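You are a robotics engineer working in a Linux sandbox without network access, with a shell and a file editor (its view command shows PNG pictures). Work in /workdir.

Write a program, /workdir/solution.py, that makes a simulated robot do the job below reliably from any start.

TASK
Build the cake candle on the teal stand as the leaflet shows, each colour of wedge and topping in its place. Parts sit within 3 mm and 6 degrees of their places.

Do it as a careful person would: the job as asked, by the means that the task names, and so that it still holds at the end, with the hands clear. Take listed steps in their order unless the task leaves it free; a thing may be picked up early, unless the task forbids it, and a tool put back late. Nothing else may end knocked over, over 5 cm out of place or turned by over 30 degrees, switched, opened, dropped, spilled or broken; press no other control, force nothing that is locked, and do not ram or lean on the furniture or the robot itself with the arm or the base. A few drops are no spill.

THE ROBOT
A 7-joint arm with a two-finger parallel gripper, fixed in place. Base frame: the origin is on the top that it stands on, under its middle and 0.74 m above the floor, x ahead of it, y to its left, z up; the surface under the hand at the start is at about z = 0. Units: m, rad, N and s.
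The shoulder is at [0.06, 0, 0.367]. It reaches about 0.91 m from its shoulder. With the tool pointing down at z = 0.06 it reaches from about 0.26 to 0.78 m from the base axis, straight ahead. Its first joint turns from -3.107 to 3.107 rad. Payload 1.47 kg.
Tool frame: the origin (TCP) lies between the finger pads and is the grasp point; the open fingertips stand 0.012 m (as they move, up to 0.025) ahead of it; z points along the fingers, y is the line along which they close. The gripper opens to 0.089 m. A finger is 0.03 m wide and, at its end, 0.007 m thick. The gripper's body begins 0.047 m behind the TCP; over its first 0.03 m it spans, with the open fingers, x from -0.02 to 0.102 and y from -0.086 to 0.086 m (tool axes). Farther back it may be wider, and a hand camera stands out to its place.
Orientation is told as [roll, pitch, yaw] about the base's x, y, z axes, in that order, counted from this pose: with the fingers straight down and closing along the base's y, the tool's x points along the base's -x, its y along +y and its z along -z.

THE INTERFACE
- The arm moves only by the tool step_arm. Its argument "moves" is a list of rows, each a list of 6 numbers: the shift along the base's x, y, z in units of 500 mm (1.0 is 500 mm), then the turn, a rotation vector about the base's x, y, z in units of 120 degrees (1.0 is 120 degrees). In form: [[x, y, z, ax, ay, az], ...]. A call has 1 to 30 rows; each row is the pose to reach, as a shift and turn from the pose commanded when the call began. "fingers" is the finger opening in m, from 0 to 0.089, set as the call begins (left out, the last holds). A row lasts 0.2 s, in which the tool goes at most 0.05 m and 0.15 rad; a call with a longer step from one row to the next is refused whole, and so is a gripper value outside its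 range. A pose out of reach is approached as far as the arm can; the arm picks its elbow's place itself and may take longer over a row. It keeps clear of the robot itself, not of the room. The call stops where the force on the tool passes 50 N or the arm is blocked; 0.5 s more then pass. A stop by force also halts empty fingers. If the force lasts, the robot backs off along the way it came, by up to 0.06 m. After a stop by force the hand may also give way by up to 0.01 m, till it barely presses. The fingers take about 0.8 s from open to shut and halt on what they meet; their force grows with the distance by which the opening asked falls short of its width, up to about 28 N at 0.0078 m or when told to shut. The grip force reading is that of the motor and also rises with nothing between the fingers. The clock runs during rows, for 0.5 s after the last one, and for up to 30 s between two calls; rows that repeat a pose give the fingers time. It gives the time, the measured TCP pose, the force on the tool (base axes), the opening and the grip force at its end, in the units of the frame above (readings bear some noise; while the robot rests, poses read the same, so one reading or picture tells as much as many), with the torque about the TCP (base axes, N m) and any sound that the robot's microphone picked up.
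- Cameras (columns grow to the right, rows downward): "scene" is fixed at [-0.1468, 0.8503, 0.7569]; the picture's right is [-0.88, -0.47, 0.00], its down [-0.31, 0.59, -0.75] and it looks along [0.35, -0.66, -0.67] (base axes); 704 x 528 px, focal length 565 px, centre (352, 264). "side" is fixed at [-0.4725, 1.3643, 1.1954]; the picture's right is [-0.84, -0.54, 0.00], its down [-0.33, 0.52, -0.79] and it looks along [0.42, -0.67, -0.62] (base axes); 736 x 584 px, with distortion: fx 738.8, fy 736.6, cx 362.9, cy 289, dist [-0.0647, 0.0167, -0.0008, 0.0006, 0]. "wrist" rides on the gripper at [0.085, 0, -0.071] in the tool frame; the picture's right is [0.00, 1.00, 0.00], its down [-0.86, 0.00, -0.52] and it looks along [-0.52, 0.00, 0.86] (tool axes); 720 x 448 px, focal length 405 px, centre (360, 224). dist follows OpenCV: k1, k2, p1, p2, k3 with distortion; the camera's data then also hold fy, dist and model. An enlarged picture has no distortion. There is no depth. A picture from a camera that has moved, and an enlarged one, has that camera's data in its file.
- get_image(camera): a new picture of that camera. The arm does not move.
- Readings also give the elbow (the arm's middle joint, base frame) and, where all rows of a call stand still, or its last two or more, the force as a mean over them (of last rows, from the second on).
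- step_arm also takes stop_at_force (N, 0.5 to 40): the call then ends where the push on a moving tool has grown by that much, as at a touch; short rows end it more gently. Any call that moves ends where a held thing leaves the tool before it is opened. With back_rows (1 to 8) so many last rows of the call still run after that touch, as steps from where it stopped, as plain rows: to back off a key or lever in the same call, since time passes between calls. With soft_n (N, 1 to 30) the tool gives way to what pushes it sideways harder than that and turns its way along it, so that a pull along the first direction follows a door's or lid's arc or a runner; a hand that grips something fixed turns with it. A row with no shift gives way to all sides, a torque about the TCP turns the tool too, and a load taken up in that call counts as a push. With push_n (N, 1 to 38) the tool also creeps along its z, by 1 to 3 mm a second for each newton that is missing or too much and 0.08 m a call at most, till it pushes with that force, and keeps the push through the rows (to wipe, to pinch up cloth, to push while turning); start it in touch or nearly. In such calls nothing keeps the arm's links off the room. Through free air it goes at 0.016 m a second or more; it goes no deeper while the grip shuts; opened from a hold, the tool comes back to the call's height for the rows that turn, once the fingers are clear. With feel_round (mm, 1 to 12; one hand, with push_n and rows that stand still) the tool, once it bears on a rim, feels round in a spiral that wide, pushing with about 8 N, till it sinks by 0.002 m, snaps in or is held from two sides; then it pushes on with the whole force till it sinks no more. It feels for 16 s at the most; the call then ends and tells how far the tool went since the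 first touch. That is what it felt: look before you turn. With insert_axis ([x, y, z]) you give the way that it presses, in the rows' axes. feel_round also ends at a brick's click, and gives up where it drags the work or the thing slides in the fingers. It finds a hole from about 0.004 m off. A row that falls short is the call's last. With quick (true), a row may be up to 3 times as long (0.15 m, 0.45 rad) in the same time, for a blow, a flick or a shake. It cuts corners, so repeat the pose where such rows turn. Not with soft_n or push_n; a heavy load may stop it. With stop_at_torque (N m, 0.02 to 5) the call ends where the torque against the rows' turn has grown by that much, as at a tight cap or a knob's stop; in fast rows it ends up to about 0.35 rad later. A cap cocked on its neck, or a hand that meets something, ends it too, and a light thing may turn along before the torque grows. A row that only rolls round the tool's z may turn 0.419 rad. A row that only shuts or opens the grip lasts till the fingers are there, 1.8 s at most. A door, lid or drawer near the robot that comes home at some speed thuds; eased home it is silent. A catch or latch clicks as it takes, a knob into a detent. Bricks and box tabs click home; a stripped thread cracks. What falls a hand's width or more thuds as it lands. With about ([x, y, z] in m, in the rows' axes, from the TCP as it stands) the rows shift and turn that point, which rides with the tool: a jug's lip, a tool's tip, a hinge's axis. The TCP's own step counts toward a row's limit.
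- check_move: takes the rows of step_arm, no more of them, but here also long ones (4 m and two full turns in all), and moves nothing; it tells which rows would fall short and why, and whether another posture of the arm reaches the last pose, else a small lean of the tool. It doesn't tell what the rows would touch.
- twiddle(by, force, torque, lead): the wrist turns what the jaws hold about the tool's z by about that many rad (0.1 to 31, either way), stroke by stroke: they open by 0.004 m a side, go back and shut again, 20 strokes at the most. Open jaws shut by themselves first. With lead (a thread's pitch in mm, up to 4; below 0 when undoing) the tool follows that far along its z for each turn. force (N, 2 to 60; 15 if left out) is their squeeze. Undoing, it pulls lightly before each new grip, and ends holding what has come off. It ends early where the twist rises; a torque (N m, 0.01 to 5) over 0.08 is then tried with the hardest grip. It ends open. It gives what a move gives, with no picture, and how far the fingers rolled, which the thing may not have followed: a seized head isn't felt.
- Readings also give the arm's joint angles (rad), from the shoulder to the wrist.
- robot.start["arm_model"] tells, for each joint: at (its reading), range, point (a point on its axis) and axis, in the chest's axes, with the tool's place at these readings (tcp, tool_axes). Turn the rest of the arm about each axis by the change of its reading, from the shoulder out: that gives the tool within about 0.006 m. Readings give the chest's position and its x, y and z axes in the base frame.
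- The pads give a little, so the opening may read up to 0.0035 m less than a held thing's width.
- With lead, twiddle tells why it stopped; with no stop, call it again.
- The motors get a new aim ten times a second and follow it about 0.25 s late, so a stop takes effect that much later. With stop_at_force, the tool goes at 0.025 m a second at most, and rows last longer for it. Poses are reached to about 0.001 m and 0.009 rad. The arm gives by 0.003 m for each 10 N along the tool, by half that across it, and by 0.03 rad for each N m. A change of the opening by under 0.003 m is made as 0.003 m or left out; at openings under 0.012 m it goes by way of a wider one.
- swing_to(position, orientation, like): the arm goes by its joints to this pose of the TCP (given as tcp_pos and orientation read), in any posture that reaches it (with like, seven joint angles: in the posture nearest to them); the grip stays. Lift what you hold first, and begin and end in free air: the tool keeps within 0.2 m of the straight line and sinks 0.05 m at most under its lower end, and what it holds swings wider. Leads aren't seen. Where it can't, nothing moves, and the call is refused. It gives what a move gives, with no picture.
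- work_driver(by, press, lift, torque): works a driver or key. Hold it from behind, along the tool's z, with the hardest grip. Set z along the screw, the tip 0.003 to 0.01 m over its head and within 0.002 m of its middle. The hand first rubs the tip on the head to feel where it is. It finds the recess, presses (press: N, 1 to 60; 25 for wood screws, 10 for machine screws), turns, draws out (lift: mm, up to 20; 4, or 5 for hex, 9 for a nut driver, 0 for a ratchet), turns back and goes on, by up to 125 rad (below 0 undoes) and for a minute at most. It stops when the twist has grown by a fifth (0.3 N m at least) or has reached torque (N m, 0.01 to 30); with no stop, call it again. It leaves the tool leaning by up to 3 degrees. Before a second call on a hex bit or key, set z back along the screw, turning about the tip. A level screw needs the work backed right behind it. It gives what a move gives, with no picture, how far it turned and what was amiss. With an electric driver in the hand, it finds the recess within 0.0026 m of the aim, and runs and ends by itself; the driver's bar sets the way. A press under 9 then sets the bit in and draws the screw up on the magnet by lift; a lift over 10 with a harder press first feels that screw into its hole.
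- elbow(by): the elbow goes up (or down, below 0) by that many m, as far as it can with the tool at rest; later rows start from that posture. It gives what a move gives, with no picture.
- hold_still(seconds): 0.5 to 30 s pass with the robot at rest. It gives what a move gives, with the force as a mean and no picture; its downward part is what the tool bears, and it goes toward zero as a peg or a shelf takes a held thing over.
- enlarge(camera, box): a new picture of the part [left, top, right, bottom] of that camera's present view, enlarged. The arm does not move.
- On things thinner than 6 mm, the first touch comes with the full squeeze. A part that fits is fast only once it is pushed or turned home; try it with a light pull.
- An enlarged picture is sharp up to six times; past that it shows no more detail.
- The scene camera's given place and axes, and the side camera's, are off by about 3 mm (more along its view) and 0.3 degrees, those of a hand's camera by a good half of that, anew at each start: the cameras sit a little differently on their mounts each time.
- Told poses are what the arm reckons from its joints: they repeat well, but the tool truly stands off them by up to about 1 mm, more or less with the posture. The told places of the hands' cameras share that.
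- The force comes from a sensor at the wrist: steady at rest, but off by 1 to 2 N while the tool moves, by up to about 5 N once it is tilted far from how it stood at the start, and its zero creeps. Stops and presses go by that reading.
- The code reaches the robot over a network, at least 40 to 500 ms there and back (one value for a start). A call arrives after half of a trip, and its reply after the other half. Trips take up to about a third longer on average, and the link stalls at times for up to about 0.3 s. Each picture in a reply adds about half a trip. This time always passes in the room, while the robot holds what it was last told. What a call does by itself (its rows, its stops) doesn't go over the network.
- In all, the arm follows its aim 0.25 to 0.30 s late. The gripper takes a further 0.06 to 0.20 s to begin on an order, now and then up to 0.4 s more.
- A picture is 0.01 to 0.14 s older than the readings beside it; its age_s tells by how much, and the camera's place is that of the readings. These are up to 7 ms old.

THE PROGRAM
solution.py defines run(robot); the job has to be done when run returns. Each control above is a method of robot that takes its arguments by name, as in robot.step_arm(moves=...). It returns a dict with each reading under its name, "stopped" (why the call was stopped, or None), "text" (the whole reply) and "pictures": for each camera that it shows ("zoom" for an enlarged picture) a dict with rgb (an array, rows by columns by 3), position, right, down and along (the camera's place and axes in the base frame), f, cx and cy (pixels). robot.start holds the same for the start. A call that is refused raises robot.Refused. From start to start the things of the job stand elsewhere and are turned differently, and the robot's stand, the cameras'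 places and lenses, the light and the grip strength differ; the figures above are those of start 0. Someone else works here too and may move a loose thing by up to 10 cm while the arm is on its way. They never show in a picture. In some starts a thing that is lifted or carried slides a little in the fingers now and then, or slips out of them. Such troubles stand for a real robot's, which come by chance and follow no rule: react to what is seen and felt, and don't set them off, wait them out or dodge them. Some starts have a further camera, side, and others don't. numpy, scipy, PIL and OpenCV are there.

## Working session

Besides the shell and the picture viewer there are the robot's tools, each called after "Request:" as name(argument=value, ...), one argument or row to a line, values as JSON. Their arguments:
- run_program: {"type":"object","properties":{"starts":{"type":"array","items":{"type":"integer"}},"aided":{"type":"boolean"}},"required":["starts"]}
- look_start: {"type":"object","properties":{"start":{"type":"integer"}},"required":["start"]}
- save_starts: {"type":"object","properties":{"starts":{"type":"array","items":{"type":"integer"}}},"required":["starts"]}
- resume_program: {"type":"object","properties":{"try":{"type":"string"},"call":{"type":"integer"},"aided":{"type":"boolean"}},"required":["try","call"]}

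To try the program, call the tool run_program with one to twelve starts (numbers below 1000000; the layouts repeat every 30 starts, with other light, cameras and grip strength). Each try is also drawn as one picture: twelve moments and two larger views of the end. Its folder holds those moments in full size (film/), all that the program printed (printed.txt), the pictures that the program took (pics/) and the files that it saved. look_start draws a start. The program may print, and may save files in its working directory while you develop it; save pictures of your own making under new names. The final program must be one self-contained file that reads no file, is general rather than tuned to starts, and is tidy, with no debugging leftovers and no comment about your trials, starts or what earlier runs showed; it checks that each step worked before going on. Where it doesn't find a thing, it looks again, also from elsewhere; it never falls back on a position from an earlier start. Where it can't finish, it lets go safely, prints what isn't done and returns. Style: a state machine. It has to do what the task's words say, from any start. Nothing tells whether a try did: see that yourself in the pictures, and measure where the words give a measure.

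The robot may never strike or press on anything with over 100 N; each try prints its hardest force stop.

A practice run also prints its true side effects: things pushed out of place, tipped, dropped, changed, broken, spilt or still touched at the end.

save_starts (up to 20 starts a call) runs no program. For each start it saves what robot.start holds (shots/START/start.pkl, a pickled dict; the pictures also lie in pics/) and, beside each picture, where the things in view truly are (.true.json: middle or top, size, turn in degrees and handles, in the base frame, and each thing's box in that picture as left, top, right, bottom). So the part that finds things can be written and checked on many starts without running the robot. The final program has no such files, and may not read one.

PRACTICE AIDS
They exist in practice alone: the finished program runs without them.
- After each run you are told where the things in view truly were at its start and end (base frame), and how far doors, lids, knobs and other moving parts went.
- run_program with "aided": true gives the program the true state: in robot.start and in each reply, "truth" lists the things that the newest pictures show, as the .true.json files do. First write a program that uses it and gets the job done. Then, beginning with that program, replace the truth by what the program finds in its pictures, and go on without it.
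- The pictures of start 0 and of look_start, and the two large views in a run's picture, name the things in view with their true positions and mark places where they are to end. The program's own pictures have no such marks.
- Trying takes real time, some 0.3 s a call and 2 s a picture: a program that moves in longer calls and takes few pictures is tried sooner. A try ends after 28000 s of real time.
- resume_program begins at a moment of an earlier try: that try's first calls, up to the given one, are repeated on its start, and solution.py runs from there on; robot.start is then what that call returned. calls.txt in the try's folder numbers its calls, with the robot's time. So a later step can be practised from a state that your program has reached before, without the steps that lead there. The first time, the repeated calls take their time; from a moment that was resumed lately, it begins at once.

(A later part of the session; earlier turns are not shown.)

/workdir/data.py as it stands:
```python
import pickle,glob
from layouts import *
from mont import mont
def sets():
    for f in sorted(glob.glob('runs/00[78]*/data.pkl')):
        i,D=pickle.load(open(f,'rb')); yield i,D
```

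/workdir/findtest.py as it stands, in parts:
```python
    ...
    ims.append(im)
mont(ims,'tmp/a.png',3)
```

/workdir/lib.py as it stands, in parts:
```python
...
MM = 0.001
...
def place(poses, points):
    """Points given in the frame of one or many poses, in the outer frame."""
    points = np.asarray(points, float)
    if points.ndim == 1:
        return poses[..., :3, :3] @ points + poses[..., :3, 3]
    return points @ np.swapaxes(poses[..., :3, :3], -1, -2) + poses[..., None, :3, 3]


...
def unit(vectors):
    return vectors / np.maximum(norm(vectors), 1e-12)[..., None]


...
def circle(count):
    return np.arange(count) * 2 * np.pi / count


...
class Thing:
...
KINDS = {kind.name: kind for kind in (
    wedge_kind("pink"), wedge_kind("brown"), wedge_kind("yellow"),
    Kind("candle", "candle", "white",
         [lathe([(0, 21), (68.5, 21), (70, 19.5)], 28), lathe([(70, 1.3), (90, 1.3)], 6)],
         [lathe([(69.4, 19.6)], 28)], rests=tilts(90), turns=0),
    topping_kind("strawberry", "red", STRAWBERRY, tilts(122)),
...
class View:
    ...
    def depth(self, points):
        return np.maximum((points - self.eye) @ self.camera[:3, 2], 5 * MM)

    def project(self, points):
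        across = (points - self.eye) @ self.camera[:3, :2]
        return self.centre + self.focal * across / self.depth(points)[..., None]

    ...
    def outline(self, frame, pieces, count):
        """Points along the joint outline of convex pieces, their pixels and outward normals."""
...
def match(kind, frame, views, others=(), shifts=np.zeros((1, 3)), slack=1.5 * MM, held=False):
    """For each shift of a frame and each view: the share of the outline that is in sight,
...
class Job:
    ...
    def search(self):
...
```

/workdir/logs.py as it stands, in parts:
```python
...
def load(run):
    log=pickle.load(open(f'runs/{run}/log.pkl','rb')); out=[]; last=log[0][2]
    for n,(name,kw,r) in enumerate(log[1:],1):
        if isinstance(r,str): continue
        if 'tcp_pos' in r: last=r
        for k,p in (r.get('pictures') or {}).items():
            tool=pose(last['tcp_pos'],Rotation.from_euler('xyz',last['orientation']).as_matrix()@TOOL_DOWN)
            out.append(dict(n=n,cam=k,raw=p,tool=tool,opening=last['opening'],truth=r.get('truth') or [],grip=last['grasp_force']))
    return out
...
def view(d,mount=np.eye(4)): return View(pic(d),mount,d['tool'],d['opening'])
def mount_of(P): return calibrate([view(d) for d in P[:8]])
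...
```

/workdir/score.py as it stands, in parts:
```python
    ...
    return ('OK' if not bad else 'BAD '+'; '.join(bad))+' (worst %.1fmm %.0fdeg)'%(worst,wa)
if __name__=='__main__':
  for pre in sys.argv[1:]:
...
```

Request:
run_program(
  starts=[62,64,68,69,71,72,73,75],
  aided=true,
)

```text
start 62: the program ran to its end; ended at 579 s after 323 calls; force stops 0; side effects: none; picture: runs/010_start62/film.png
truly, at the start (base frame, m): pink wax cake wedge middle [0.182, 0.626, 0.024], turned 19.0 degrees; wax strawberry middle [0.509, 0.217, 0.018], turned -3.0 degrees; brown wax cake wedge middle [0.133, 0.282, 0.024], turned -17.0 degrees; wax cream swirl middle [0.433, 0.626, 0.017], turned -73.0 degrees; yellow wax cake wedge middle [0.207, 0.762, 0.024], turned 54.0 degrees; wax blueberry middle [0.412, 0.476, 0.013], turned -140.0 degrees; pink wax cake wedge middle [0.33, 0.264, 0.024], turned 161.0 degrees; wax strawberry middle [0.372, 0.045, 0.018], turned 159.0 degrees; brown wax cake wedge middle [0.281, 0.66, 0.024], turned -11.0 degrees; wax cream swirl middle [0.215, 0.156, 0.017], turned 58.0 degrees; yellow wax cake wedge middle [0.139, 0.454, 0.024], turned 176.0 degrees; wax blueberry middle [0.235, 0.353, 0.013], turned 140.0 degrees; cream centre candle middle [0.353, 0.627, 0.045], turned 8.0 degrees; purple wax flower middle [0.539, 0.161, 0.007], turned -64.0 degrees; teal cake stand middle [0.27, 0.48, 0.018], turned -90.0 degrees; topping rack middle [0.41, 0.28, 0.009], turned -90.0 degrees
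truly, at the end (base frame, m): pink wax cake wedge middle [0.225, 0.48, 0.054], turned 180.0 degrees; wax strawberry middle [0.323, 0.48, 0.079], turned -3.0 degrees; brown wax cake wedge middle [0.294, 0.521, 0.054], turned 60.0 degrees; wax cream swirl middle [0.245, 0.434, 0.078], turned 124.0 degrees; yellow wax cake wedge middle [0.248, 0.52, 0.054], turned 120.0 degrees; wax blueberry middle [0.246, 0.525, 0.074], turned -50.0 degrees; pink wax cake wedge middle [0.318, 0.48, 0.054], turned -1.0 degrees; wax strawberry middle [0.22, 0.48, 0.079], turned -67.0 degrees; brown wax cake wedge middle [0.248, 0.439, 0.054], turned -120.0 degrees; wax cream swirl middle [0.298, 0.526, 0.078], turned -142.0 degrees; yellow wax cake wedge middle [0.295, 0.44, 0.054], turned -60.0 degrees; wax blueberry middle [0.298, 0.435, 0.074], turned 34.0 degrees; cream centre candle middle [0.272, 0.48, 0.075], turned -36.0 degrees; purple wax flower middle [0.273, 0.48, 0.105], turned -90.0 degrees; teal cake stand middle [0.27, 0.48, 0.018], turned -90.0 degrees; leaflet middle [0.579, 0.505, 0.133], turned -90.0 degrees

start 64: the program ran to its end; ended at 576 s after 288 calls; force stops 0; side effects: none; picture: runs/010_start64/film.png
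truly, at the start (base frame, m): pink wax cake wedge middle [0.586, 0.005, 0.024], turned 151.0 degrees; wax strawberry middle [0.313, -0.298, 0.018], turned 28.0 degrees; brown wax cake wedge middle [0.404, 0.268, 0.024], turned 34.0 degrees; wax cream swirl middle [0.28, -0.026, 0.017], turned -96.0 degrees; yellow wax cake wedge middle [0.747, 0.146, 0.024], turned 10.0 degrees; wax blueberry middle [0.3, 0.083, 0.013], turned 147.0 degrees; pink wax cake wedge middle [0.227, 0.106, 0.024], turned -144.0 degrees; wax strawberry middle [0.67, 0.118, 0.018], turned -115.0 degrees; brown wax cake wedge middle [0.663, 0.236, 0.024], turned 123.0 degrees; wax cream swirl middle [0.28, -0.109, 0.017], turned -139.0 degrees; yellow wax cake wedge middle [0.393, -0.063, 0.024], turned -14.0 degrees; wax blueberry middle [0.341, 0.012, 0.013], turned 85.0 degrees; cream centre candle middle [0.343, 0.165, 0.045], turned 110.0 degrees; purple wax flower middle [0.355, -0.371, 0.007], turned -130.0 degrees; teal cake stand middle [0.46, 0.078, 0.018], turned -135.0 degrees; leaflet middle [0.66, -0.152, 0.133], turned -138.0 degrees
truly, at the end (base frame, m): pink wax cake wedge middle [0.492, 0.046, 0.054], turned -45.0 degrees; wax strawberry middle [0.496, 0.043, 0.079], turned -97.0 degrees; brown wax cake wedge middle [0.414, 0.067, 0.054], turned -165.0 degrees; wax cream swirl middle [0.409, 0.066, 0.078], turned -97.0 degrees; yellow wax cake wedge middle [0.447, 0.034, 0.054], turned -105.0 degrees; wax blueberry middle [0.446, 0.029, 0.074], turned -106.0 degrees; pink wax cake wedge middle [0.426, 0.112, 0.054], turned 135.0 degrees; wax strawberry middle [0.421, 0.116, 0.079], turned -40.0 degrees; brown wax cake wedge middle [0.504, 0.09, 0.054], turned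 15.0 degrees; wax cream swirl middle [0.509, 0.093, 0.078], turned 9.0 degrees; yellow wax cake wedge middle [0.471, 0.124, 0.054], turned 75.0 degrees; wax blueberry middle [0.472, 0.129, 0.074], turned -6.0 degrees; cream centre candle middle [0.458, 0.078, 0.075], turned -116.0 degrees; purple wax flower middle [0.458, 0.08, 0.105], turned 106.0 degrees; teal cake stand middle [0.46, 0.078, 0.018], turned -135.0 degrees; topping rack middle [0.417, -0.163, 0.009], turned -135.0 degrees

start 68: the program ran to its end; ended at 527 s after 293 calls; force stops 0; side effects: none; picture: runs/010_start68/film.png
truly, at the start (base frame, m): pink wax cake wedge middle [0.732, 0.128, 0.024], turned -90.0 degrees; wax strawberry middle [0.528, -0.068, 0.018], turned -118.0 degrees; brown wax cake wedge middle [0.258, 0.077, 0.024], turned -85.0 degrees; wax cream swirl middle [0.576, -0.001, 0.017], turned 27.0 degrees; yellow wax cake wedge middle [0.486, 0.108, 0.024], turned 26.0 degrees; wax blueberry middle [0.198, -0.039, 0.013], turned -163.0 degrees; pink wax cake wedge middle [0.158, -0.292, 0.024], turned 56.0 degrees; wax strawberry middle [0.316, -0.174, 0.018], turned -114.0 degrees; brown wax cake wedge middle [0.318, 0.209, 0.024], turned 103.0 degrees; wax cream swirl middle [0.331, -0.373, 0.017], turned 143.0 degrees; yellow wax cake wedge middle [0.183, -0.207, 0.024], turned -129.0 degrees; wax blueberry middle [0.274, -0.052, 0.013], turned 23.0 degrees; cream centre candle middle [0.564, 0.159, 0.045], turned -156.0 degrees; purple wax flower middle [0.232, -0.13, 0.007], turned -36.0 degrees; teal cake stand middle [0.389, 0.007, 0.018], turned -135.0 degrees; leaflet middle [0.639, -0.17, 0.133], turned -132.0 degrees
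truly, at the end (base frame, m): pink wax cake wedge middle [0.421, -0.026, 0.054], turned -44.0 degrees; wax strawberry middle [0.425, -0.03, 0.079], turned 92.0 degrees; brown wax cake wedge middle [0.344, -0.005, 0.054], turned -165.0 degrees; wax cream swirl middle [0.338, -0.006, 0.078], turned -78.0 degrees; yellow wax cake wedge middle [0.401, 0.053, 0.054], turned 75.0 degrees; wax blueberry middle [0.402, 0.058, 0.074], turned -117.0 degrees; pink wax cake wedge middle [0.356, 0.041, 0.054], turned 134.0 degrees; wax strawberry middle [0.352, 0.046, 0.079], turned 51.0 degrees; brown wax cake wedge middle [0.434, 0.02, 0.054], turned 15.0 degrees; wax cream swirl middle [0.439, 0.02, 0.078], turned 112.0 degrees; yellow wax cake wedge middle [0.377, -0.038, 0.054], turned -105.0 degrees; wax blueberry middle [0.375, -0.043, 0.074], turned -84.0 degrees; cream centre candle middle [0.388, 0.008, 0.075], turned -171.0 degrees; purple wax flower middle [0.388, 0.009, 0.105], turned 46.0 degrees; teal cake stand middle [0.389, 0.007, 0.018], turned -135.0 degrees; topping rack middle [0.347, -0.233, 0.009], turned -135.0 degrees

start 69: the program ran to its end; ended at 538 s after 297 calls; force stops 0; side effects: none; picture: runs/010_start69/film.png
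truly, at the start (base frame, m): pink wax cake wedge middle [0.635, 0.083, 0.024], turned 46.0 degrees; wax strawberry middle [0.192, 0.008, 0.018], turned -35.0 degrees; brown wax cake wedge middle [0.308, 0.016, 0.024], turned 93.0 degrees; wax cream swirl middle [0.381, -0.11, 0.017], turned 120.0 degrees; yellow wax cake wedge middle [0.502, 0.269, 0.024], turned 158.0 degrees; wax blueberry middle [0.216, -0.217, 0.013], turned -156.0 degrees; pink wax cake wedge middle [0.449, -0.33, 0.024], turned 53.0 degrees; wax strawberry middle [0.263, -0.339, 0.018], turned -12.0 degrees; brown wax cake wedge middle [0.683, 0.188, 0.024], turned -101.0 degrees; wax cream swirl middle [0.405, -0.04, 0.017], turned 148.0 degrees; yellow wax cake wedge middle [0.381, 0.208, 0.024], turned -21.0 degrees; wax blueberry middle [0.338, -0.125, 0.013], turned -141.0 degrees; cream centre candle middle [0.609, 0.345, 0.045], turned 78.0 degrees; purple wax flower middle [0.276, 0.13, 0.007], turned 105.0 degrees; topping rack middle [0.417, -0.163, 0.009], turned -135.0 degrees; leaflet middle [0.685, -0.118, 0.133], turned -135.0 degrees
truly, at the end (base frame, m): pink wax cake wedge middle [0.494, 0.045, 0.054], turned -45.0 degrees; wax strawberry middle [0.424, 0.114, 0.079], turned 103.0 degrees; brown wax cake wedge middle [0.506, 0.089, 0.054], turned 15.0 degrees; wax cream swirl middle [0.409, 0.065, 0.078], turned 146.0 degrees; yellow wax cake wedge middle [0.472, 0.123, 0.054], turned 75.0 degrees; wax blueberry middle [0.473, 0.128, 0.074], turned 160.0 degrees; pink wax cake wedge middle [0.427, 0.11, 0.054], turned 135.0 degrees; wax strawberry middle [0.498, 0.041, 0.079], turned -101.0 degrees; brown wax cake wedge middle [0.415, 0.067, 0.054], turned -165.0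 degrees; wax cream swirl middle [0.512, 0.09, 0.078], turned 44.0 degrees; yellow wax cake wedge middle [0.448, 0.033, 0.054], turned -105.0 degrees; wax blueberry middle [0.448, 0.027, 0.074], turned 130.0 degrees; cream centre candle middle [0.461, 0.078, 0.075], turned -69.0 degrees; purple wax flower middle [0.461, 0.077, 0.105], turned 105.0 degrees; teal cake stand middle [0.46, 0.078, 0.018], turned -135.0 degrees; topping rack middle [0.417, -0.163, 0.009], turned -135.0 degrees

start 71: the program ran to its end; ended at 253 s after 135 calls; force stops 0; side effects: ck slice2 is still touched; picture: runs/010_start71/film.png
truly, at the start (base frame, m): pink wax cake wedge middle [0.585, 0.311, 0.024], turned -83.0 degrees; wax strawberry middle [0.305, 0.118, 0.018], turned 177.0 degrees; brown wax cake wedge middle [0.2, 0.093, 0.024], turned 90.0 degrees; wax cream swirl middle [0.355, -0.161, 0.017], turned -24.0 degrees; yellow wax cake wedge middle [0.427, 0.45, 0.024], turned 153.0 degrees; wax blueberry middle [0.186, -0.035, 0.013], turned 108.0 degrees; pink wax cake wedge middle [0.194, -0.134, 0.024], turned 156.0 degrees; wax strawberry middle [0.324, 0.192, 0.018], turned -9.0 degrees; brown wax cake wedge middle [0.774, 0.339, 0.024], turned -91.0 degrees; wax cream swirl middle [0.4, -0.127, 0.017], turned 45.0 degrees; yellow wax cake wedge middle [0.391, 0.107, 0.024], turned -144.0 degrees; wax blueberry middle [0.338, 0.314, 0.013], turned -40.0 degrees; cream centre candle middle [0.561, 0.523, 0.045], turned 119.0 degrees; purple wax flower middle [0.285, 0.039, 0.007], turned 99.0 degrees; topping rack middle [0.417, -0.021, 0.009], turned -135.0 degrees; leaflet middle [0.671, 0.005, 0.133], turned -136.0 degrees
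truly, at the end (base frame, m): pink wax cake wedge middle [0.492, 0.187, 0.054], turned -46.0 degrees; wax strawberry middle [0.305, 0.118, 0.018], turned 177.0 degrees; brown wax cake wedge middle [0.505, 0.231, 0.054], turned 14.0 degrees; wax cream swirl middle [0.355, -0.161, 0.017], turned -24.0 degrees; yellow wax cake wedge middle [0.414, 0.194, 0.248], turned 121.0 degrees; wax blueberry middle [0.186, -0.035, 0.013], turned 108.0 degrees; pink wax cake wedge middle [0.425, 0.252, 0.054], turned 135.0 degrees; wax strawberry middle [0.324, 0.192, 0.018], turned -9.0 degrees; brown wax cake wedge middle [0.414, 0.206, 0.054], turned -166.0 degrees; wax cream swirl middle [0.4, -0.127, 0.017], turned 45.0 degrees; yellow wax cake wedge middle [0.447, 0.175, 0.054], turned -105.0 degrees; wax blueberry middle [0.338, 0.314, 0.013], turned -40.0 degrees; cream centre candle middle [0.561, 0.523, 0.045], turned 119.0 degrees; purple wax flower middle [0.285, 0.039, 0.007], turned 99.0 degrees; teal cake stand middle [0.46, 0.219, 0.018], turned -135.0 degrees; topping rack middle [0.417, -0.021, 0.009], turned -135.0 degrees
A swing was refused: it found no way there; nothing moved
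No way to the goal.
Not done: a strawberry of step 5 is not in its place.
Not done: a cream swirl of step 5 is not in its place.
Not done: a blueberry of step 5 is not in its place.
Not done: a strawberry of step 5 is not in its place.
Not done: a cream swirl of step 5 is not in its place.
Not done: a yellow wedge of step 3 is not in its place.
Not done: a blueberry of step 5 is not in its place.
Not done: a candle of step 4 is not in its place.
Not done: a flower of step 6 is not in its place.

start 72: the program ran to its end; ended at 509 s after 269 calls; force stops 0; side effects: none; picture: runs/010_start72/film.png
truly, at the start (base frame, m): pink wax cake wedge middle [0.748, 0.339, 0.024], turned 13.0 degrees; wax strawberry middle [0.22, 0.078, 0.018], turned -135.0 degrees; brown wax cake wedge middle [0.396, 0.358, 0.024], turned 157.0 degrees; wax cream swirl middle [0.295, 0.056, 0.017], turned 175.0 degrees; yellow wax cake wedge middle [0.522, 0.467, 0.024], turned -135.0 degrees; wax blueberry middle [0.349, -0.015, 0.013], turned -8.0 degrees; pink wax cake wedge middle [0.228, -0.129, 0.024], turned 64.0 degrees; wax strawberry middle [0.613, 0.281, 0.018], turned -76.0 degrees; brown wax cake wedge middle [0.566, 0.126, 0.024], turned 25.0 degrees; wax cream swirl middle [0.307, 0.26, 0.017], turned -73.0 degrees; yellow wax cake wedge middle [0.392, 0.072, 0.024], turned -105.0 degrees; wax blueberry middle [0.303, 0.327, 0.013], turned -69.0 degrees; cream centre candle middle [0.641, 0.374, 0.045], turned -149.0 degrees; purple wax flower middle [0.196, 0.13, 0.007], turned -63.0 degrees; topping rack middle [0.417, -0.021, 0.009], turned -135.0 degrees; leaflet middle [0.672, -0.008, 0.133], turned -135.0 degrees
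truly, at the end (base frame, m): pink wax cake wedge middle [0.427, 0.253, 0.054], turned 134.0 degrees; wax strawberry middle [0.423, 0.258, 0.079], turned -17.0 degrees; brown wax cake wedge middle [0.414, 0.207, 0.054], turned -165.0 degrees; wax cream swirl middle [0.409, 0.205, 0.078], turned 114.0 degrees; yellow wax cake wedge middle [0.448, 0.174, 0.054], turned -105.0 degrees; wax blueberry middle [0.446, 0.169, 0.074], turned -84.0 degrees; pink wax cake wedge middle [0.492, 0.186, 0.054], turned -45.0 degrees; wax strawberry middle [0.496, 0.182, 0.079], turned 164.0 degrees; brown wax cake wedge middle [0.503, 0.232, 0.054], turned 15.0 degrees; wax cream swirl middle [0.508, 0.233, 0.078], turned 138.0 degrees; yellow wax cake wedge middle [0.471, 0.266, 0.054], turned 76.0 degrees; wax blueberry middle [0.472, 0.272, 0.074], turned -39.0 degrees; cream centre candle middle [0.461, 0.219, 0.075], turned 121.0 degrees; purple wax flower middle [0.462, 0.219, 0.105], turned 165.0 degrees; teal cake stand middle [0.46, 0.219, 0.018], turned -135.0 degrees; topping rack middle [0.417, -0.021, 0.009], turned -135.0 degrees

start 73: the program ran to its end; ended at 632 s after 284 calls; force stops 0; side effects: none; picture: runs/010_start73/film.png
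truly, at the start (base frame, m): pink wax cake wedge middle [-0.001, 0.579, 0.024], turned 6.0 degrees; wax strawberry middle [0.335, 0.009, 0.018], turned 137.0 degrees; brown wax cake wedge middle [0.166, 0.333, 0.024], turned 142.0 degrees; wax cream swirl middle [0.06, 0.515, 0.017], turned -106.0 degrees; yellow wax cake wedge middle [0.364, 0.528, 0.024], turned 66.0 degrees; wax blueberry middle [0.499, 0.162, 0.013], turned 24.0 degrees; pink wax cake wedge middle [0.041, 0.433, 0.024], turned -172.0 degrees; wax strawberry middle [0.186, 0.207, 0.018], turned 44.0 degrees; brown wax cake wedge middle [0.281, 0.73, 0.024], turned -174.0 degrees; wax cream swirl middle [0.241, 0.24, 0.017], turned 91.0 degrees; yellow wax cake wedge middle [0.269, 0.348, 0.024], turned 5.0 degrees; wax blueberry middle [0.1, 0.449, 0.013], turned 16.0 degrees; cream centre candle middle [0.232, 0.649, 0.045], turned -159.0 degrees; purple wax flower middle [0.285, 0.12, 0.007], turned -148.0 degrees
truly, at the end (base frame, m): pink wax cake wedge middle [0.173, 0.481, 0.054], turned 179.0 degrees; wax strawberry middle [0.166, 0.482, 0.079], turned -15.0 degrees; brown wax cake wedge middle [0.245, 0.52, 0.054], turned 60.0 degrees; wax cream swirl middle [0.193, 0.435, 0.078], turned 117.0 degrees; yellow wax cake wedge middle [0.196, 0.521, 0.054], turned 120.0 degrees; wax blueberry middle [0.244, 0.435, 0.074], turned -98.0 degrees; pink wax cake wedge middle [0.266, 0.479, 0.054], turned 0.0 degrees; wax strawberry middle [0.271, 0.478, 0.079], turned 15.0 degrees; brown wax cake wedge middle [0.196, 0.44, 0.054], turned -120.0 degrees; wax cream swirl middle [0.249, 0.525, 0.078], turned 153.0 degrees; yellow wax cake wedge middle [0.242, 0.44, 0.054], turned -60.0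 degrees; wax blueberry middle [0.194, 0.527, 0.074], turned 59.0 degrees; cream centre candle middle [0.221, 0.48, 0.075], turned 80.0 degrees; purple wax flower middle [0.222, 0.479, 0.105], turned 151.0 degrees; teal cake stand middle [0.22, 0.48, 0.018], turned -90.0 degrees; topping rack middle [0.36, 0.28, 0.009], turned -90.0 degrees

start 75: the program ran to its end; ended at 530 s after 307 calls; force stops 0; side effects: none; picture: runs/010_start75/film.png
truly, at the start (base frame, m): pink wax cake wedge middle [0.268, 0.626, 0.024], turned 166.0 degrees; wax strawberry middle [0.206, 0.31, 0.018], turned -8.0 degrees; brown wax cake wedge middle [0.3, 0.345, 0.024], turned 13.0 degrees; wax cream swirl middle [0.15, 0.545, 0.017], turned -70.0 degrees; yellow wax cake wedge middle [0.304, 0.712, 0.024], turned -103.0 degrees; wax blueberry middle [0.322, 0.121, 0.013], turned 26.0 degrees; pink wax cake wedge middle [0.237, 0.118, 0.024], turned 44.0 degrees; wax strawberry middle [0.429, 0.531, 0.018], turned -156.0 degrees; brown wax cake wedge middle [0.141, 0.73, 0.024], turned 123.0 degrees; wax cream swirl middle [0.11, 0.275, 0.017], turned 94.0 degrees; yellow wax cake wedge middle [0.277, 0.242, 0.024], turned -52.0 degrees; wax blueberry middle [0.313, 0.176, 0.013], turned -9.0 degrees; cream centre candle middle [0.387, 0.625, 0.045], turned -179.0 degrees; purple wax flower middle [0.148, 0.349, 0.007], turned -94.0 degrees; topping rack middle [0.41, 0.28, 0.009], turned -90.0 degrees; teal cake stand middle [0.27, 0.48, 0.018], turned -90.0 degrees
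truly, at the end (base frame, m): pink wax cake wedge middle [0.317, 0.48, 0.054], turned 0.0 degrees; wax strawberry middle [0.324, 0.48, 0.079], turned 53.0 degrees; brown wax cake wedge middle [0.245, 0.439, 0.054], turned -121.0 degrees; wax cream swirl middle [0.241, 0.434, 0.078], turned 154.0 degrees; yellow wax cake wedge middle [0.246, 0.521, 0.054], turned 119.0 degrees; wax blueberry middle [0.244, 0.526, 0.074], turned 132.0 degrees; pink wax cake wedge middle [0.224, 0.481, 0.054], turned -179.0 degrees; wax strawberry middle [0.218, 0.481, 0.079], turned 55.0 degrees; brown wax cake wedge middle [0.294, 0.521, 0.054], turned 60.0 degrees; wax cream swirl middle [0.297, 0.526, 0.078], turned 4.0 degrees; yellow wax cake wedge middle [0.293, 0.44, 0.054], turned -60.0 degrees; wax blueberry middle [0.296, 0.435, 0.074], turned 78.0 degrees; cream centre candle middle [0.27, 0.481, 0.075], turned 123.0 degrees; purple wax flower middle [0.27, 0.481, 0.105], turned -138.0 degrees; teal cake stand middle [0.27, 0.48, 0.018], turned -90.0 degrees; topping rack middle [0.41, 0.28, 0.009], turned -90.0 degrees
```

```bash
cd /workdir; python3 score.py 010; for r in runs/010*; do echo $r; grep -E "misfit|short" $r/trace.txt | awk '{ if ($4=="short") printf "s%.1f ",$5; else printf "m%.1f/%.1f%s | ",$5,$6,substr($7,1,1)}'; echo; done; tail -12 runs/010_start71/trace.txt
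```

```text
010_start62 L2 BAD flower 3.0mm 0deg (worst 3.0mm 1deg) | align1 inspe2 searc0 appro17 grip16 carry17 relea15 stop0 ref0  578s 64s
010_start64 L4 OK (worst 2.9mm 1deg) | align1 inspe1 searc0 appro16 grip14 carry15 relea14 stop0 ref0  574s 69s
010_start68 L8 OK (worst 2.2mm 1deg) | align1 inspe1 searc0 appro16 grip14 carry17 relea14 stop0 ref0  526s 67s
010_start69 L9 OK (worst 2.1mm 0deg) | align1 inspe2 searc0 appro17 grip15 carry16 relea14 stop0 ref0  537s 63s
010_start71 L11 BAD strawberry 132.6mm 0deg; swirl 338.0mm 0deg; blueberry 191.9mm 0deg; strawberry 184.2mm 0deg; swirl 381.4mm 0deg; yellow wax 92.9mm 180deg; blueberry 155.1mm 0deg; centre candle 321.7mm 0deg; flower 269.5mm 6deg (worst 1.8mm 1deg) | align1 inspe0 searc0 appro6 grip6 carry8 relea5 stop0 ref1  252s 42s
010_start72 L12 BAD swirl 3.2mm 0deg (worst 2.5mm 1deg) | align1 inspe1 searc0 appro14 grip14 carry14 relea14 stop0 ref0  507s 59s
010_start73 L13 OK (worst 2.8mm 1deg) | align1 inspe4 searc0 appro14 grip14 carry14 relea14 stop0 ref0  629s 62s
010_start75 L15 BAD flower 1.0mm 12deg (worst 2.5mm 1deg) | align1 inspe0 searc0 appro15 grip15 carry19 relea15 stop0 ref0  529s 57s
runs/010_start62
s-0.2 m1.2/0.3T | s0.1 m1.3/0.7T | s0.1 m0.7/0.4T | s0.7 m0.5/0.1T | s2.8 m0.5/0.2T | s0.3 s0.1 m1.2/0.0T | s0.4 m1.5/0.0T | s0.6 m1.3/0.0T | s5.7 s6.8 s6.8 m0.9/0.0T | s1.1 m1.0/0.0T | s0.6 m0.8/0.0T | s-0.1 m1.4/0.0T | s0.9 m0.7/0.0T | s-1.3 m0.8/0.5T | 
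runs/010_start64
s-0.7 m1.6/0.7T | s0.0 m1.5/0.3T | s-0.4 m0.9/0.2T | s-0.3 m1.1/0.1T | s-0.4 m0.9/0.4T | s-0.4 m0.9/0.0T | s-0.6 m1.3/0.0T | s-0.2 m1.1/0.0T | s-0.4 m0.3/0.0T | s6.0 s0.2 m0.9/0.0T | s-0.2 m1.5/0.0T | s-0.4 m0.4/0.0T | s0.2 m0.2/0.0T | s-1.0 m1.8/0.4T | 
runs/010_start68
s-0.5 m1.4/0.1T | s-0.4 m0.5/0.1T | s0.2 m0.4/0.8T | s3.1 s2.8 m0.9/0.3T | s1.2 m0.7/0.6T | s3.1 s3.1 s2.8 m0.6/0.3T | s0.6 m0.7/0.0T | s0.8 m0.9/0.0T | s-0.1 m0.5/0.0T | s-0.6 m1.0/0.0T | s0.2 m1.0/0.0T | s0.8 m1.9/0.0T | s0.0 m1.1/0.0T | s-1.2 m1.5/0.7T | 
runs/010_start69
s5.3 s5.2 s5.5 m1.1/0.3T | s-1.2 m1.2/0.3T | s2.9 m0.6/1.4T | s-0.9 m0.4/0.4T | s-0.2 m0.8/0.1T | s0.4 m0.9/0.2T | s-0.9 m1.0/0.0T | s-0.0 m1.6/0.0T | s0.2 m0.8/0.0T | s-1.3 m1.5/0.0T | s-0.1 m0.3/0.0T | s-0.4 m0.6/0.0T | s-0.1 m0.6/0.0T | s-0.7 m1.4/0.1T | 
runs/010_start71
s-0.3 m1.9/0.8T | s-0.1 m1.6/1.0T | s0.2 m0.5/1.8T | s-0.0 m1.0/1.1T | s5.6 s5.5 s5.3 m1.8/0.7T | 
runs/010_start72
s0.1 m0.7/0.3T | s-0.6 m0.2/0.2T | s-0.6 m1.2/0.0T | s-0.3 m0.7/0.1T | s0.3 m0.3/0.1T | s-0.5 m1.5/1.6T | s-0.1 m2.5/0.0T | s-0.2 m1.0/0.0T | s-0.0 m0.5/0.0T | s0.2 m1.1/0.0T | s-0.2 m0.7/0.0T | s0.3 m2.5/0.0T | s0.1 m0.6/0.0T | s-1.2 m0.8/0.5T | 
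runs/010_start73
s0.3 m0.7/0.5T | s-0.4 m0.7/0.1T | s-0.9 m1.3/0.0T | s-0.6 m1.6/0.0T | s-0.9 m2.1/0.0T | s2.5 m0.2/0.3T | s0.1 m0.7/0.0T | s0.2 m1.0/0.0T | s-0.4 m0.5/0.0T | s-0.6 m0.8/0.0T | s-0.3 m0.6/0.0T | s-0.5 m1.2/0.0T | s-0.3 m0.4/0.0T | s-1.2 m2.1/1.0T | 
runs/010_start75
s2.7 m1.1/0.3T | s-0.7 m1.4/0.3T | s-0.8 m0.6/0.7T | s3.1 s3.3 s3.3 m0.5/0.2T | s-0.9 m0.7/0.1T | s8.2 s8.4 s8.3 s0.4 m0.3/1.1T | s-1.0 m0.8/0.0T | s-0.1 m0.5/0.0T | s0.3 m2.0/0.0T | s-1.0 m0.4/0.0T | s-0.6 m0.7/0.0T | s-0.0 m1.1/0.0T | s0.1 m0.6/0.0T | s-2.0 m0.5/2.5T | 
 121 p27     40s seated 0.77 <brown wedge [504, 231, 54] t0 y14 ERR [-0.8, -0.2, -0.2] t0 dy0.2>
 121 p27     40s misfit 1.75 0.72 True
 121 p27     40s -- CHOOSE
 121 p27     41s plan <yellow wedge [427, 451, 24] t0 y153 ERR [0.2, 0.9, -0.5] t0 dy0.2> 10 <cost7.7 w48 op64 way0 place32 goal [471, 266, 30] t0 drop0.0>
 121 p27     41s -- APPROACH
 125 p28     41s relocate 4 0.92 <yellow wedge [427, 451, 24] t0 y153 ERR [0.1, 0.6, -0.5] t0 dy-0.4>
 125 p28     41s near True room 15.00
 125 p28     41s -- GRIP
 129 p28     42s grip 47.70 48.00 [-0.16, 0.15, -0.11]
 130 p28     42s -- CARRY
 131 p28     42s REFUSED swing_to it found no way there; nothing moved
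 131 p28     42s -- RETIRE
```

```bash
cd /workdir; cat > tr.py <<'E'
"""tr.py RUN from to [skip-regex]: trace lines by call number"""
import sys,re,glob
r=glob.glob(f'runs/{sys.argv[1]}')[0]; a,b=int(sys.argv[2]),int(sys.argv[3]); skip=sys.argv[4] if len(sys.argv)>4 else '-- '
for l in open(r+'/trace.txt'):
    m=re.match(r'\s*(\d+) (p\d+) +\d+s (.*)',l)
    if not m: print(l.rstrip()[:200]); continue
    if a<=int(m[1])<=b and not re.search(skip,l): print(m[1],m[2],m[3].replace(', ',','))
E
grep -n "short" runs/010_start69/trace.txt | head -4; python3 tr.py 010_start69 20 60 '-- |found|survey'; echo; python3 tr.py 010_start75 285 400; python3 - <<E
import pickle,numpy as np
L=pickle.load(open('runs/010_start71/log.pkl','rb'))
print(np.round(L[130][2]['joint angles'],2),L[130][2]['tcp_pos'],L[130][2]['orientation']); print(L[131][:2])
E
```

```text
53:  53 p14     33s short 5.35 [-0.42, 0.35, 5.35]
58:  59 p15     33s short 5.20 [-0.47, -0.11, 5.2]
63:  65 p16     33s short 5.48 [-0.47, -0.08, 5.48]
80:  83 p19     35s short -1.17 [-0.47, 0.58, -1.17]
25 p10 refind 0.94 [0.0,-1.5,0.0]
25 p10 cake 0.98 [0.39,0.64,0.11] <stand [461,78,18] t0 y-1 ERR [0.8,-0.3,0.1] t0 dy134.0>
25 p10 plan <pink wedge [636,83,24] t0 y46 ERR [0.7,-0.1,-0.5] t0 dy-0.2> 0 <cost0.2 w48 op64 way0 place0 goal [428,111,30] t0 drop0.0>
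28 p11 relocate 4 0.96 <pink wedge [637,83,24] t0 y46 ERR [1.6,-0.3,-0.5] t0 dy0.4>
28 p11 near True room 15.00
32 p11 grip 0.00 48.00 [-0.58,0.15,-0.16]
34 p11 plan <pink wedge [637,83,24] t0 y46 ERR [1.6,-0.3,-0.5] t0 dy0.4> 0 <cost0.1 w48 op64 way0 place0 goal [428,111,30] t0 drop0.0>
37 p12 relocate 1 0.00 <pink wedge [636,82,24] t0 y47 ERR [47.4,82.6,-0.5] t0 dy3.4>
37 p12 relocate 1 0.00 <pink wedge [636,82,24] t0 y47 ERR [47.4,82.6,-0.5] t0 dy3.4>
37 p12 plan <pink wedge [451,-330,24] t0 y53 ERR [2.0,0.0,-0.5] t0 dy-0.0> 0 <cost0.4 w48 op64 way0 place10 goal [428,111,30] t0 drop0.0>
38 p12 no route [True]
38 p12 plan <pink wedge [451,-330,24] t0 y53 ERR [2.0,0.0,-0.5] t0 dy-0.0> 0 <cost1.1 w57 op73 way0 place0 goal [428,111,30] t0 drop0.0>
42 p13 relocate 2 0.95 <pink wedge [450,-332,24] t0 y53 ERR [1.3,-1.5,-0.5] t0 dy0.3>
42 p13 near True room 15.00
46 p13 grip 57.40 57.40 [-0.24,0.19,0.57]
50 p14 held 0.63 <pink wedge [428,111,114] t0 y135 ERR [1.7,0.2,2.7] t6 dy0.9>
50 p14 cake 0.67 [0.32,-0.39,0.35] <stand [461,77,18] t0 y-135 ERR [1.1,-0.7,0.4] t0 dy0.1>
53 p14 short 5.35 [-0.42,0.35,5.35]
56 p15 held 0.71 <pink wedge [428,111,114] t0 y135 ERR [1.0,-0.5,2.6] t6 dy1.0>
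56 p15 cake 0.64 [0.15,0.16,0.4] <stand [461,77,18] t0 y-135 ERR [1.3,-0.5,0.4] t0 dy0.1>
59 p15 short 5.20 [-0.47,-0.11,5.2]

286 p56 cake 0.56 [0.11,-0.16,0.29] <stand [270,480,18] t0 y-90 ERR [-0.0,-0.5,0.3] t0 dy0.1>
286 p56 seated 0.57 <blueberry [243,526,75] t0 y119 ERR [-0.6,-0.2,1.0] t0>
286 p56 misfit 0.59 0.00 True
286 p56 plan <flower [148,349,7] t0 y27 ERR [0.3,0.3,-0.5] t0 dy1.3> 13 <cost0.6 w35 op51 way0 place0 goal [270,480,100] t0 drop0.0>
290 p57 relocate 4 0.86 <flower [148,348,7] t0 y26 ERR [0.2,-0.5,-0.5] t0 dy-0.1>
290 p57 near True room 6.20
294 p57 grip 34.80 35.00 [-0.38,0.6,0.25]
297 p58 held 0.71 <flower [271,480,151] t0 y-30 ERR [-0.2,-0.8,-0.7] t0 dy-10.8>
297 p58 cake 0.61 [-0.44,1.38,1.25] <stand [270,481,19] t0 y-90 ERR [-0.4,0.9,1.2] t0 dy0.1>
300 p58 short -2.02 [-0.08,-0.26,-2.02]
303 p59 cake 0.60 [-0.01,-0.07,1.23] <stand [270,481,19] t0 y-90 ERR [-0.5,0.8,1.2] t0 dy0.1>
303 p59 seated 0.31 <flower [270,482,108] t0 y-88 ERR [0.2,0.9,2.6] t0 dy-9.5>
303 p59 misfit 0.52 2.48 True
[ 0.55  0.58  0.31  2.25 -0.02 -0.2  -0.3 ] [0.4258, 0.4489, 0.1214] [0.0, 0.56, -2.051]
('swing_to', {'position': [0.4695075427427705, 0.2662205531037381, 0.19664568434422702], 'orientation': [5.486291520107045e-05, 0.5599232442250393, 2.8773259710249923], 'like': [0.701757118425625, 0.15258676814896388, -0.026607446085416344, 2.36188486312046, -1.0488236712216943, 0.5129990421097027, 1.8480642209007756]})
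```

```bash
cd /workdir; cat > heldstat.py <<'E'
import sys,glob,re
for pre in sys.argv[1:]:
  for r in sorted(glob.glob(f'runs/{pre}*')):
    out=[];plan=None;new=False
    for l in open(r+'/trace.txt'):
        m=re.search(r'plan .*<cost\S+ w(\d+) op\d+ way(\d+) place(\d+)',l)
        if m: plan=m.groups()
        if '-- GRIP' in l: new=True
        m=re.search(r'(\d+) p\d+ .*held (\S+) <(\w+).*? t(\d+) .*ERR \[(.*)\] t(\d+)(?: dy(\S+))?>',l)
        if m and new:
            new=False; e=[float(x) for x in m[5].split(',')]; n=sum(x*x for x in e)**.5
            if n>1.6 or abs(int(m[4])-int(m[6]))>1 or abs(float(m[7] or 0))>1.5: out.append('%s %s w%s p%s sc%s %s t%s/%s dy%s'%(m[1],m[3],plan[0],plan[2],m[2],m[5].replace(' ',''),m[4],m[6],m[7]))
            else: out.append('.')
    print(r[5:],' | '.join(out))
E
python3 heldstat.py 010
```

```text
010_start62 . | . | . | . | . | . | 150 yellow w48 p32 sc0.81 -1.6,0.2,0.2 t0/0 dy-0.2 | . | . | 207 cream w23 p10 sc0.36 -2.3,-0.1,0.5 t0/4 dyNone | . | . | 276 cream w23 p10 sc0.35 -1.1,-0.1,0.2 t0/2 dyNone | . | .
010_start64 . | . | . | . | . | . | 149 candle w42 p0 sc0.81 -0.7,1.0,-1.4 t0/0 dyNone | . | 182 cream w23 p10 sc0.36 -2.1,-0.1,0.2 t0/1 dyNone | 199 blueberry w20 p10 sc0.91 -1.4,-1.3,0.4 t0/0 dyNone | . | . | . | .
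010_start68 . | . | . | 92 pink w48 p0 sc0.93 0.2,0.2,1.0 t0/3 dy0.1 | . | 134 yellow w48 p32 sc0.54 -0.7,0.9,2.8 t0/1 dy0.1 | . | . | 196 cream w23 p0 sc0.40 -0.0,-0.4,-0.9 t0/2 dyNone | . | . | 248 cream w23 p0 sc0.05 -0.3,0.4,0.0 t0/2 dyNone | . | .
010_start69 50 pink w57 p0 sc0.63 1.7,0.2,2.7 t0/6 dy0.9 | . | 97 yellow w48 p0 sc0.93 2.0,-0.3,1.6 t0/4 dy0.2 | . | . | 146 yellow w48 p32 sc0.81 1.6,-0.7,-0.0 t0/0 dy0.1 | . | . | 199 cream w23 p0 sc0.39 1.0,0.2,0.3 t0/3 dyNone | 215 blueberry w20 p0 sc0.16 0.5,0.7,-2.4 t0/2 dyNone | . | 252 cream w23 p0 sc0.18 0.3,0.4,-0.3 t0/2 dyNone | . | .
010_start71 . | . | . | . | 103 brown w48 p32 sc-0.14 -0.3,2.2,3.6 t0/4 dy0.9
010_start72 . | . | 69 yellow w48 p0 sc0.85 -1.8,0.4,0.0 t0/0 dy0.0 | . | . | . | 139 candle w42 p0 sc0.62 -2.0,0.2,-0.3 t0/0 dyNone | . | 174 cream w23 p10 sc0.59 -0.6,0.9,0.2 t0/2 dyNone | . | . | 225 cream w23 p0 sc0.02 1.0,0.0,-0.0 t0/2 dyNone | . | .
010_start73 . | . | . | . | 103 brown w48 p0 sc0.54 -1.8,0.6,0.1 t0/0 dy0.1 | 120 yellow w48 p32 sc0.88 -1.1,-1.1,0.4 t0/0 dy-0.0 | 137 candle w42 p0 sc0.76 0.0,1.9,0.6 t0/0 dyNone | . | 179 cream w23 p0 sc0.26 0.7,0.4,-0.9 t0/2 dyNone | . | . | 239 cream w23 p0 sc0.00 -0.6,-0.3,-0.8 t0/3 dyNone | . | .
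010_start75 . | . | . | 82 pink w48 p0 sc0.86 -0.3,1.3,2.3 t0/4 dy0.1 | . | 129 yellow w57 p10 sc0.53 0.8,0.9,3.4 t0/9 dy0.8 | . | . | . | 209 cream w23 p0 sc0.08 1.0,1.3,0.2 t0/1 dyNone | . | . | 261 cream w23 p0 sc0.10 0.7,0.8,0.0 t0/2 dyNone | . | 297 flower w35 p0 sc0.71 -0.2,-0.8,-0.7 t0/0 dy-10.8
```

```bash
cd /workdir; cat dev.py; cat > heldview.py <<'E'
from logs import *
import sys
def helds(run):
    P=load(run); M=mount_of(P); log=pickle.load(open(f'runs/{run}/log.pkl','rb')); out=[]
    for d in P:
        h=log[d['n']][2].get('held')
        if h: out.append((d,M,Thing(KINDS[h[0]],h[1])))
    return out
if __name__=='__main__':
    tiles=[]
    for spec in sys.argv[1:]:
        run,ns=spec.split(':'); H=helds(run)
        for n in ns.split(','):
            d,M,t=[h for h in H if h[0]['n']==int(n)][0]; v=view(d,M)
            c=v.project(t.middle); r=int(min(t.kind.radius*v.focal/v.depth(t.middle)*1.15,220)); k=480/(2*r)
            A=np.array([[k,0,240-k*c[0]],[0,k,200-k*c[1]]]); im=cv2.warpAffine(v.rgb,A,(480,400),flags=cv2.INTER_CUBIC)
            for pcs in (t.kind.painted,t.kind.solids,list(t.kind.holes)):
                if pcs:
                    for p in v.outline(t.frame,pcs,100)[1]: cv2.circle(im,tuple((A@np.r_[p,1]).round().astype(int).tolist()),1,(0,255,0),-1)
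            cv2.putText(im,run[-2:]+':'+n,(5,15),0,.5,(255,0,0),1); tiles.append(im)
    while len(tiles)%3: tiles.append(tiles[0]*0)
    cv2.imwrite('tmp/a.png',np.vstack([np.hstack(tiles[i:i+3]) for i in range(0,len(tiles),3)])[...,::-1])
E
rm tmp/a.png; python3 heldview.py 010_start75:82,129,297,209 010_start69:215,97 010_start64:149,199 010_start71:103
```

```text
from data import *
from lib import *
import lib, time
PAL=np.array([(150,190,220),(0,110,255),(255,255,255),(0,0,0),(30,50,110),(200,140,255),(0,230,230),(0,0,255),(255,0,0),(200,0,160),(180,180,60),(0,255,0)],np.uint8)
import cv2
def views_of(D,tags=None,mount=np.eye(4)): return [View(d['pic'],mount,d['tool'],d['opening']) for d in D if d['tag']!='scene' and (tags is None or d['tag'] in tags)]
def draw(view,things,crop=None,z=1,half=60,lab=False):
    im=(PAL[view.labels] if lab else view.rgb[:,:,::-1]).copy(); o=np.zeros(2)
    if crop is not None:
        o=np.round(view.project(crop))-half
        im=cv2.warpAffine(im,np.array([[1,0,-o[0]],[0,1,-o[1]]],float),(2*half,2*half))
    im=cv2.resize(im,None,fx=z,fy=z,interpolation=cv2.INTER_CUBIC) if z!=1 else im
    for t in things:
        for pcs in [t.kind.painted]+[[h] for h in t.kind.holes]:
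            for u in view.outline(t.frame,pcs,70 if pcs is t.kind.painted else 12)[1]:
                u=(u-o+.5)*z-.5
                if abs(u).max()<5000: cv2.circle(im,tuple(np.round(u).astype(int).tolist()),1 if z>1 else 0,(0,255,0),-1)
    return im
def true_things(i):
    L=layout(i); out=[]
    for n,p,yaw,tilt,h in L['parts']:
        out.append(Thing(KINDS[n],flat_pose(p[0],p[1],0,yaw) if tilt<5 else KINDS[n].resting(p,turn(yaw*EZ)@turn(tilt*DEG*EY))))
    return out,Thing(STAND,L['stand']),Thing(RACK,L['rack'])
FLAT=freedom([.005*EX,.005*EY],[.1*EZ])
```

View /workdir/tmp/a.png

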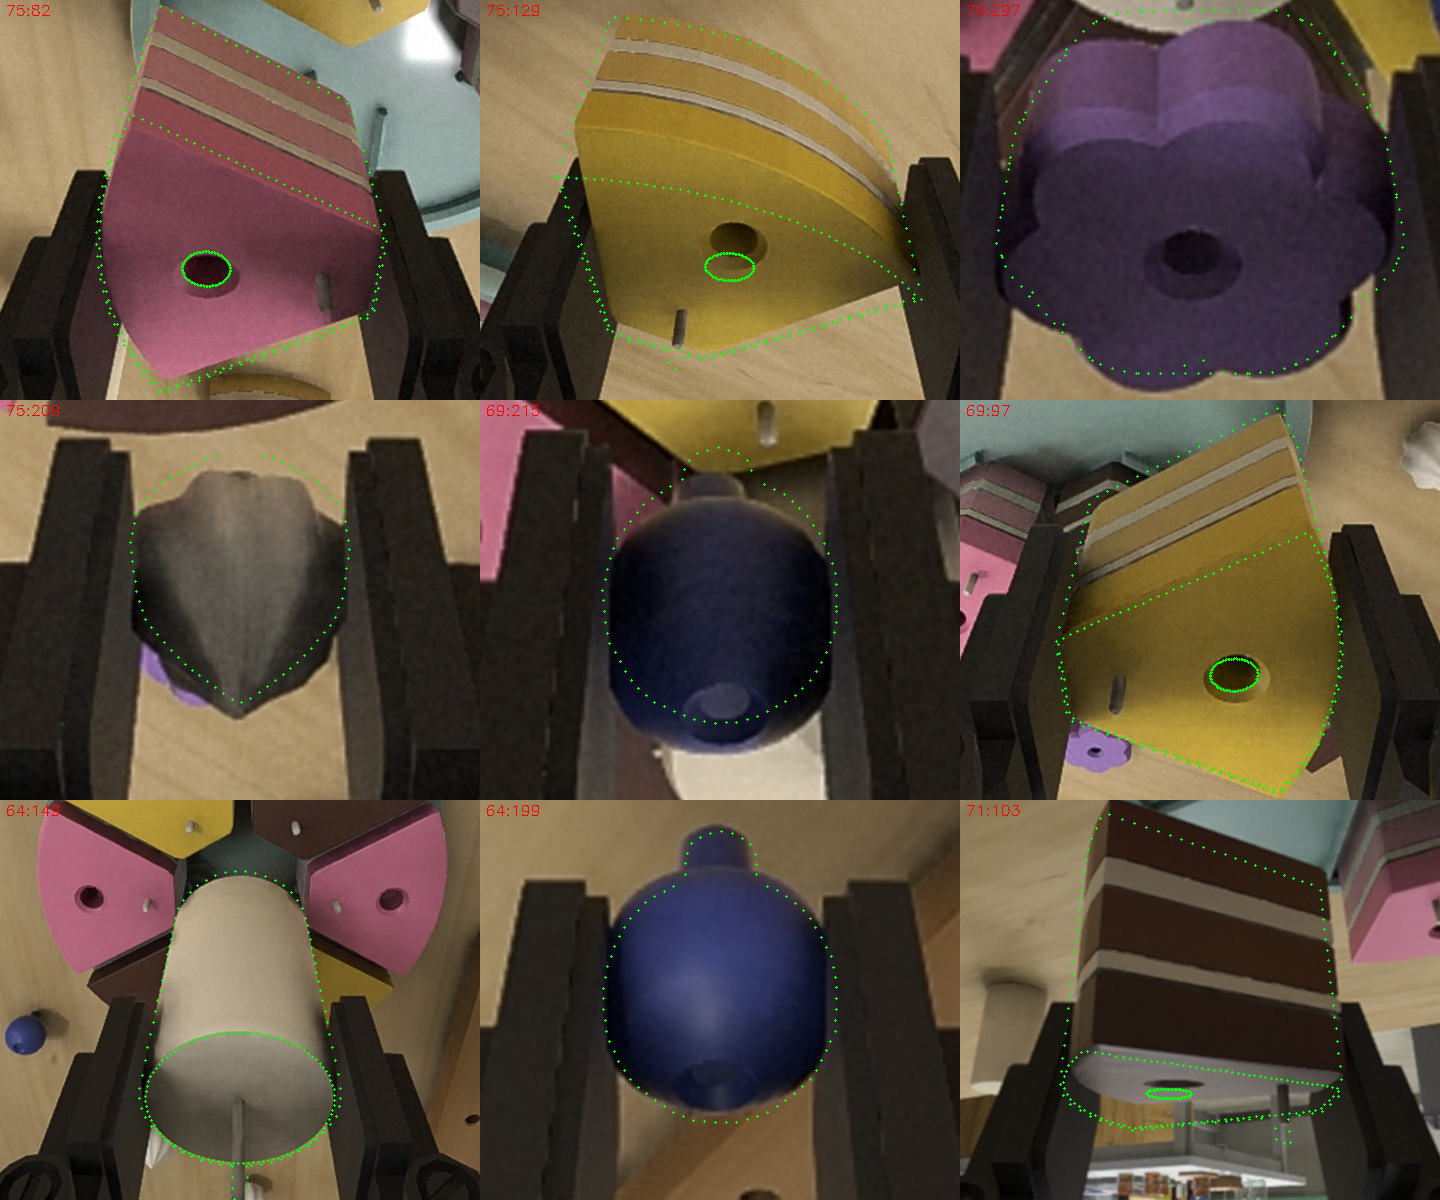

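```bash
cd /workdir; cat > stripes.py <<'E'
from heldview import *
tiles=[]
for run in ('010_start62','010_start72','010_start73'):
  for d,M,t in helds(run):
    if t.kind.family!='wedge': continue
    v=view(d,M); e=place(np.linalg.inv(t.frame),v.eye); s=np.sign(e[1])
    a,b=np.array([-22,11.3*s]),np.array([16.1,32.9*s]); 
    n=np.array([-.49,.87*s,0]); el=np.degrees(np.arcsin(unit(e-[0,.022*s,.02])[2]))
    zs=np.arange(44,-4,-.125); us=np.arange(-.1,1.1,1/200)
    P=np.array([[np.r_[a+(b-a)*u,z] for u in us] for z in zs])*MM
    im=cv2.remap(v.rgb,v.project(place(t.frame,P.reshape(-1,3))).reshape(len(zs),-1,2).astype(np.float32),None,cv2.INTER_CUBIC)
    for z in range(0,41,5): cv2.line(im,(0,int((44-z)*8)),(25,int((44-z)*8)),(0,255,0)); cv2.putText(im,str(z),(27,int((44-z)*8)+4),0,.35,(0,255,0))
    cv2.putText(im,'%d el%d'%(d['n'],el),(100,12),0,.4,(255,0,0)); tiles.append(im)
tiles=tiles[:18]
cv2.imwrite('tmp/a.png',np.vstack([np.hstack(tiles[i:i+6]) for i in range(0,18,6)])[...,::-1])
E
rm tmp/a.png; python3 stripes.py
```

```text
(no output)
```

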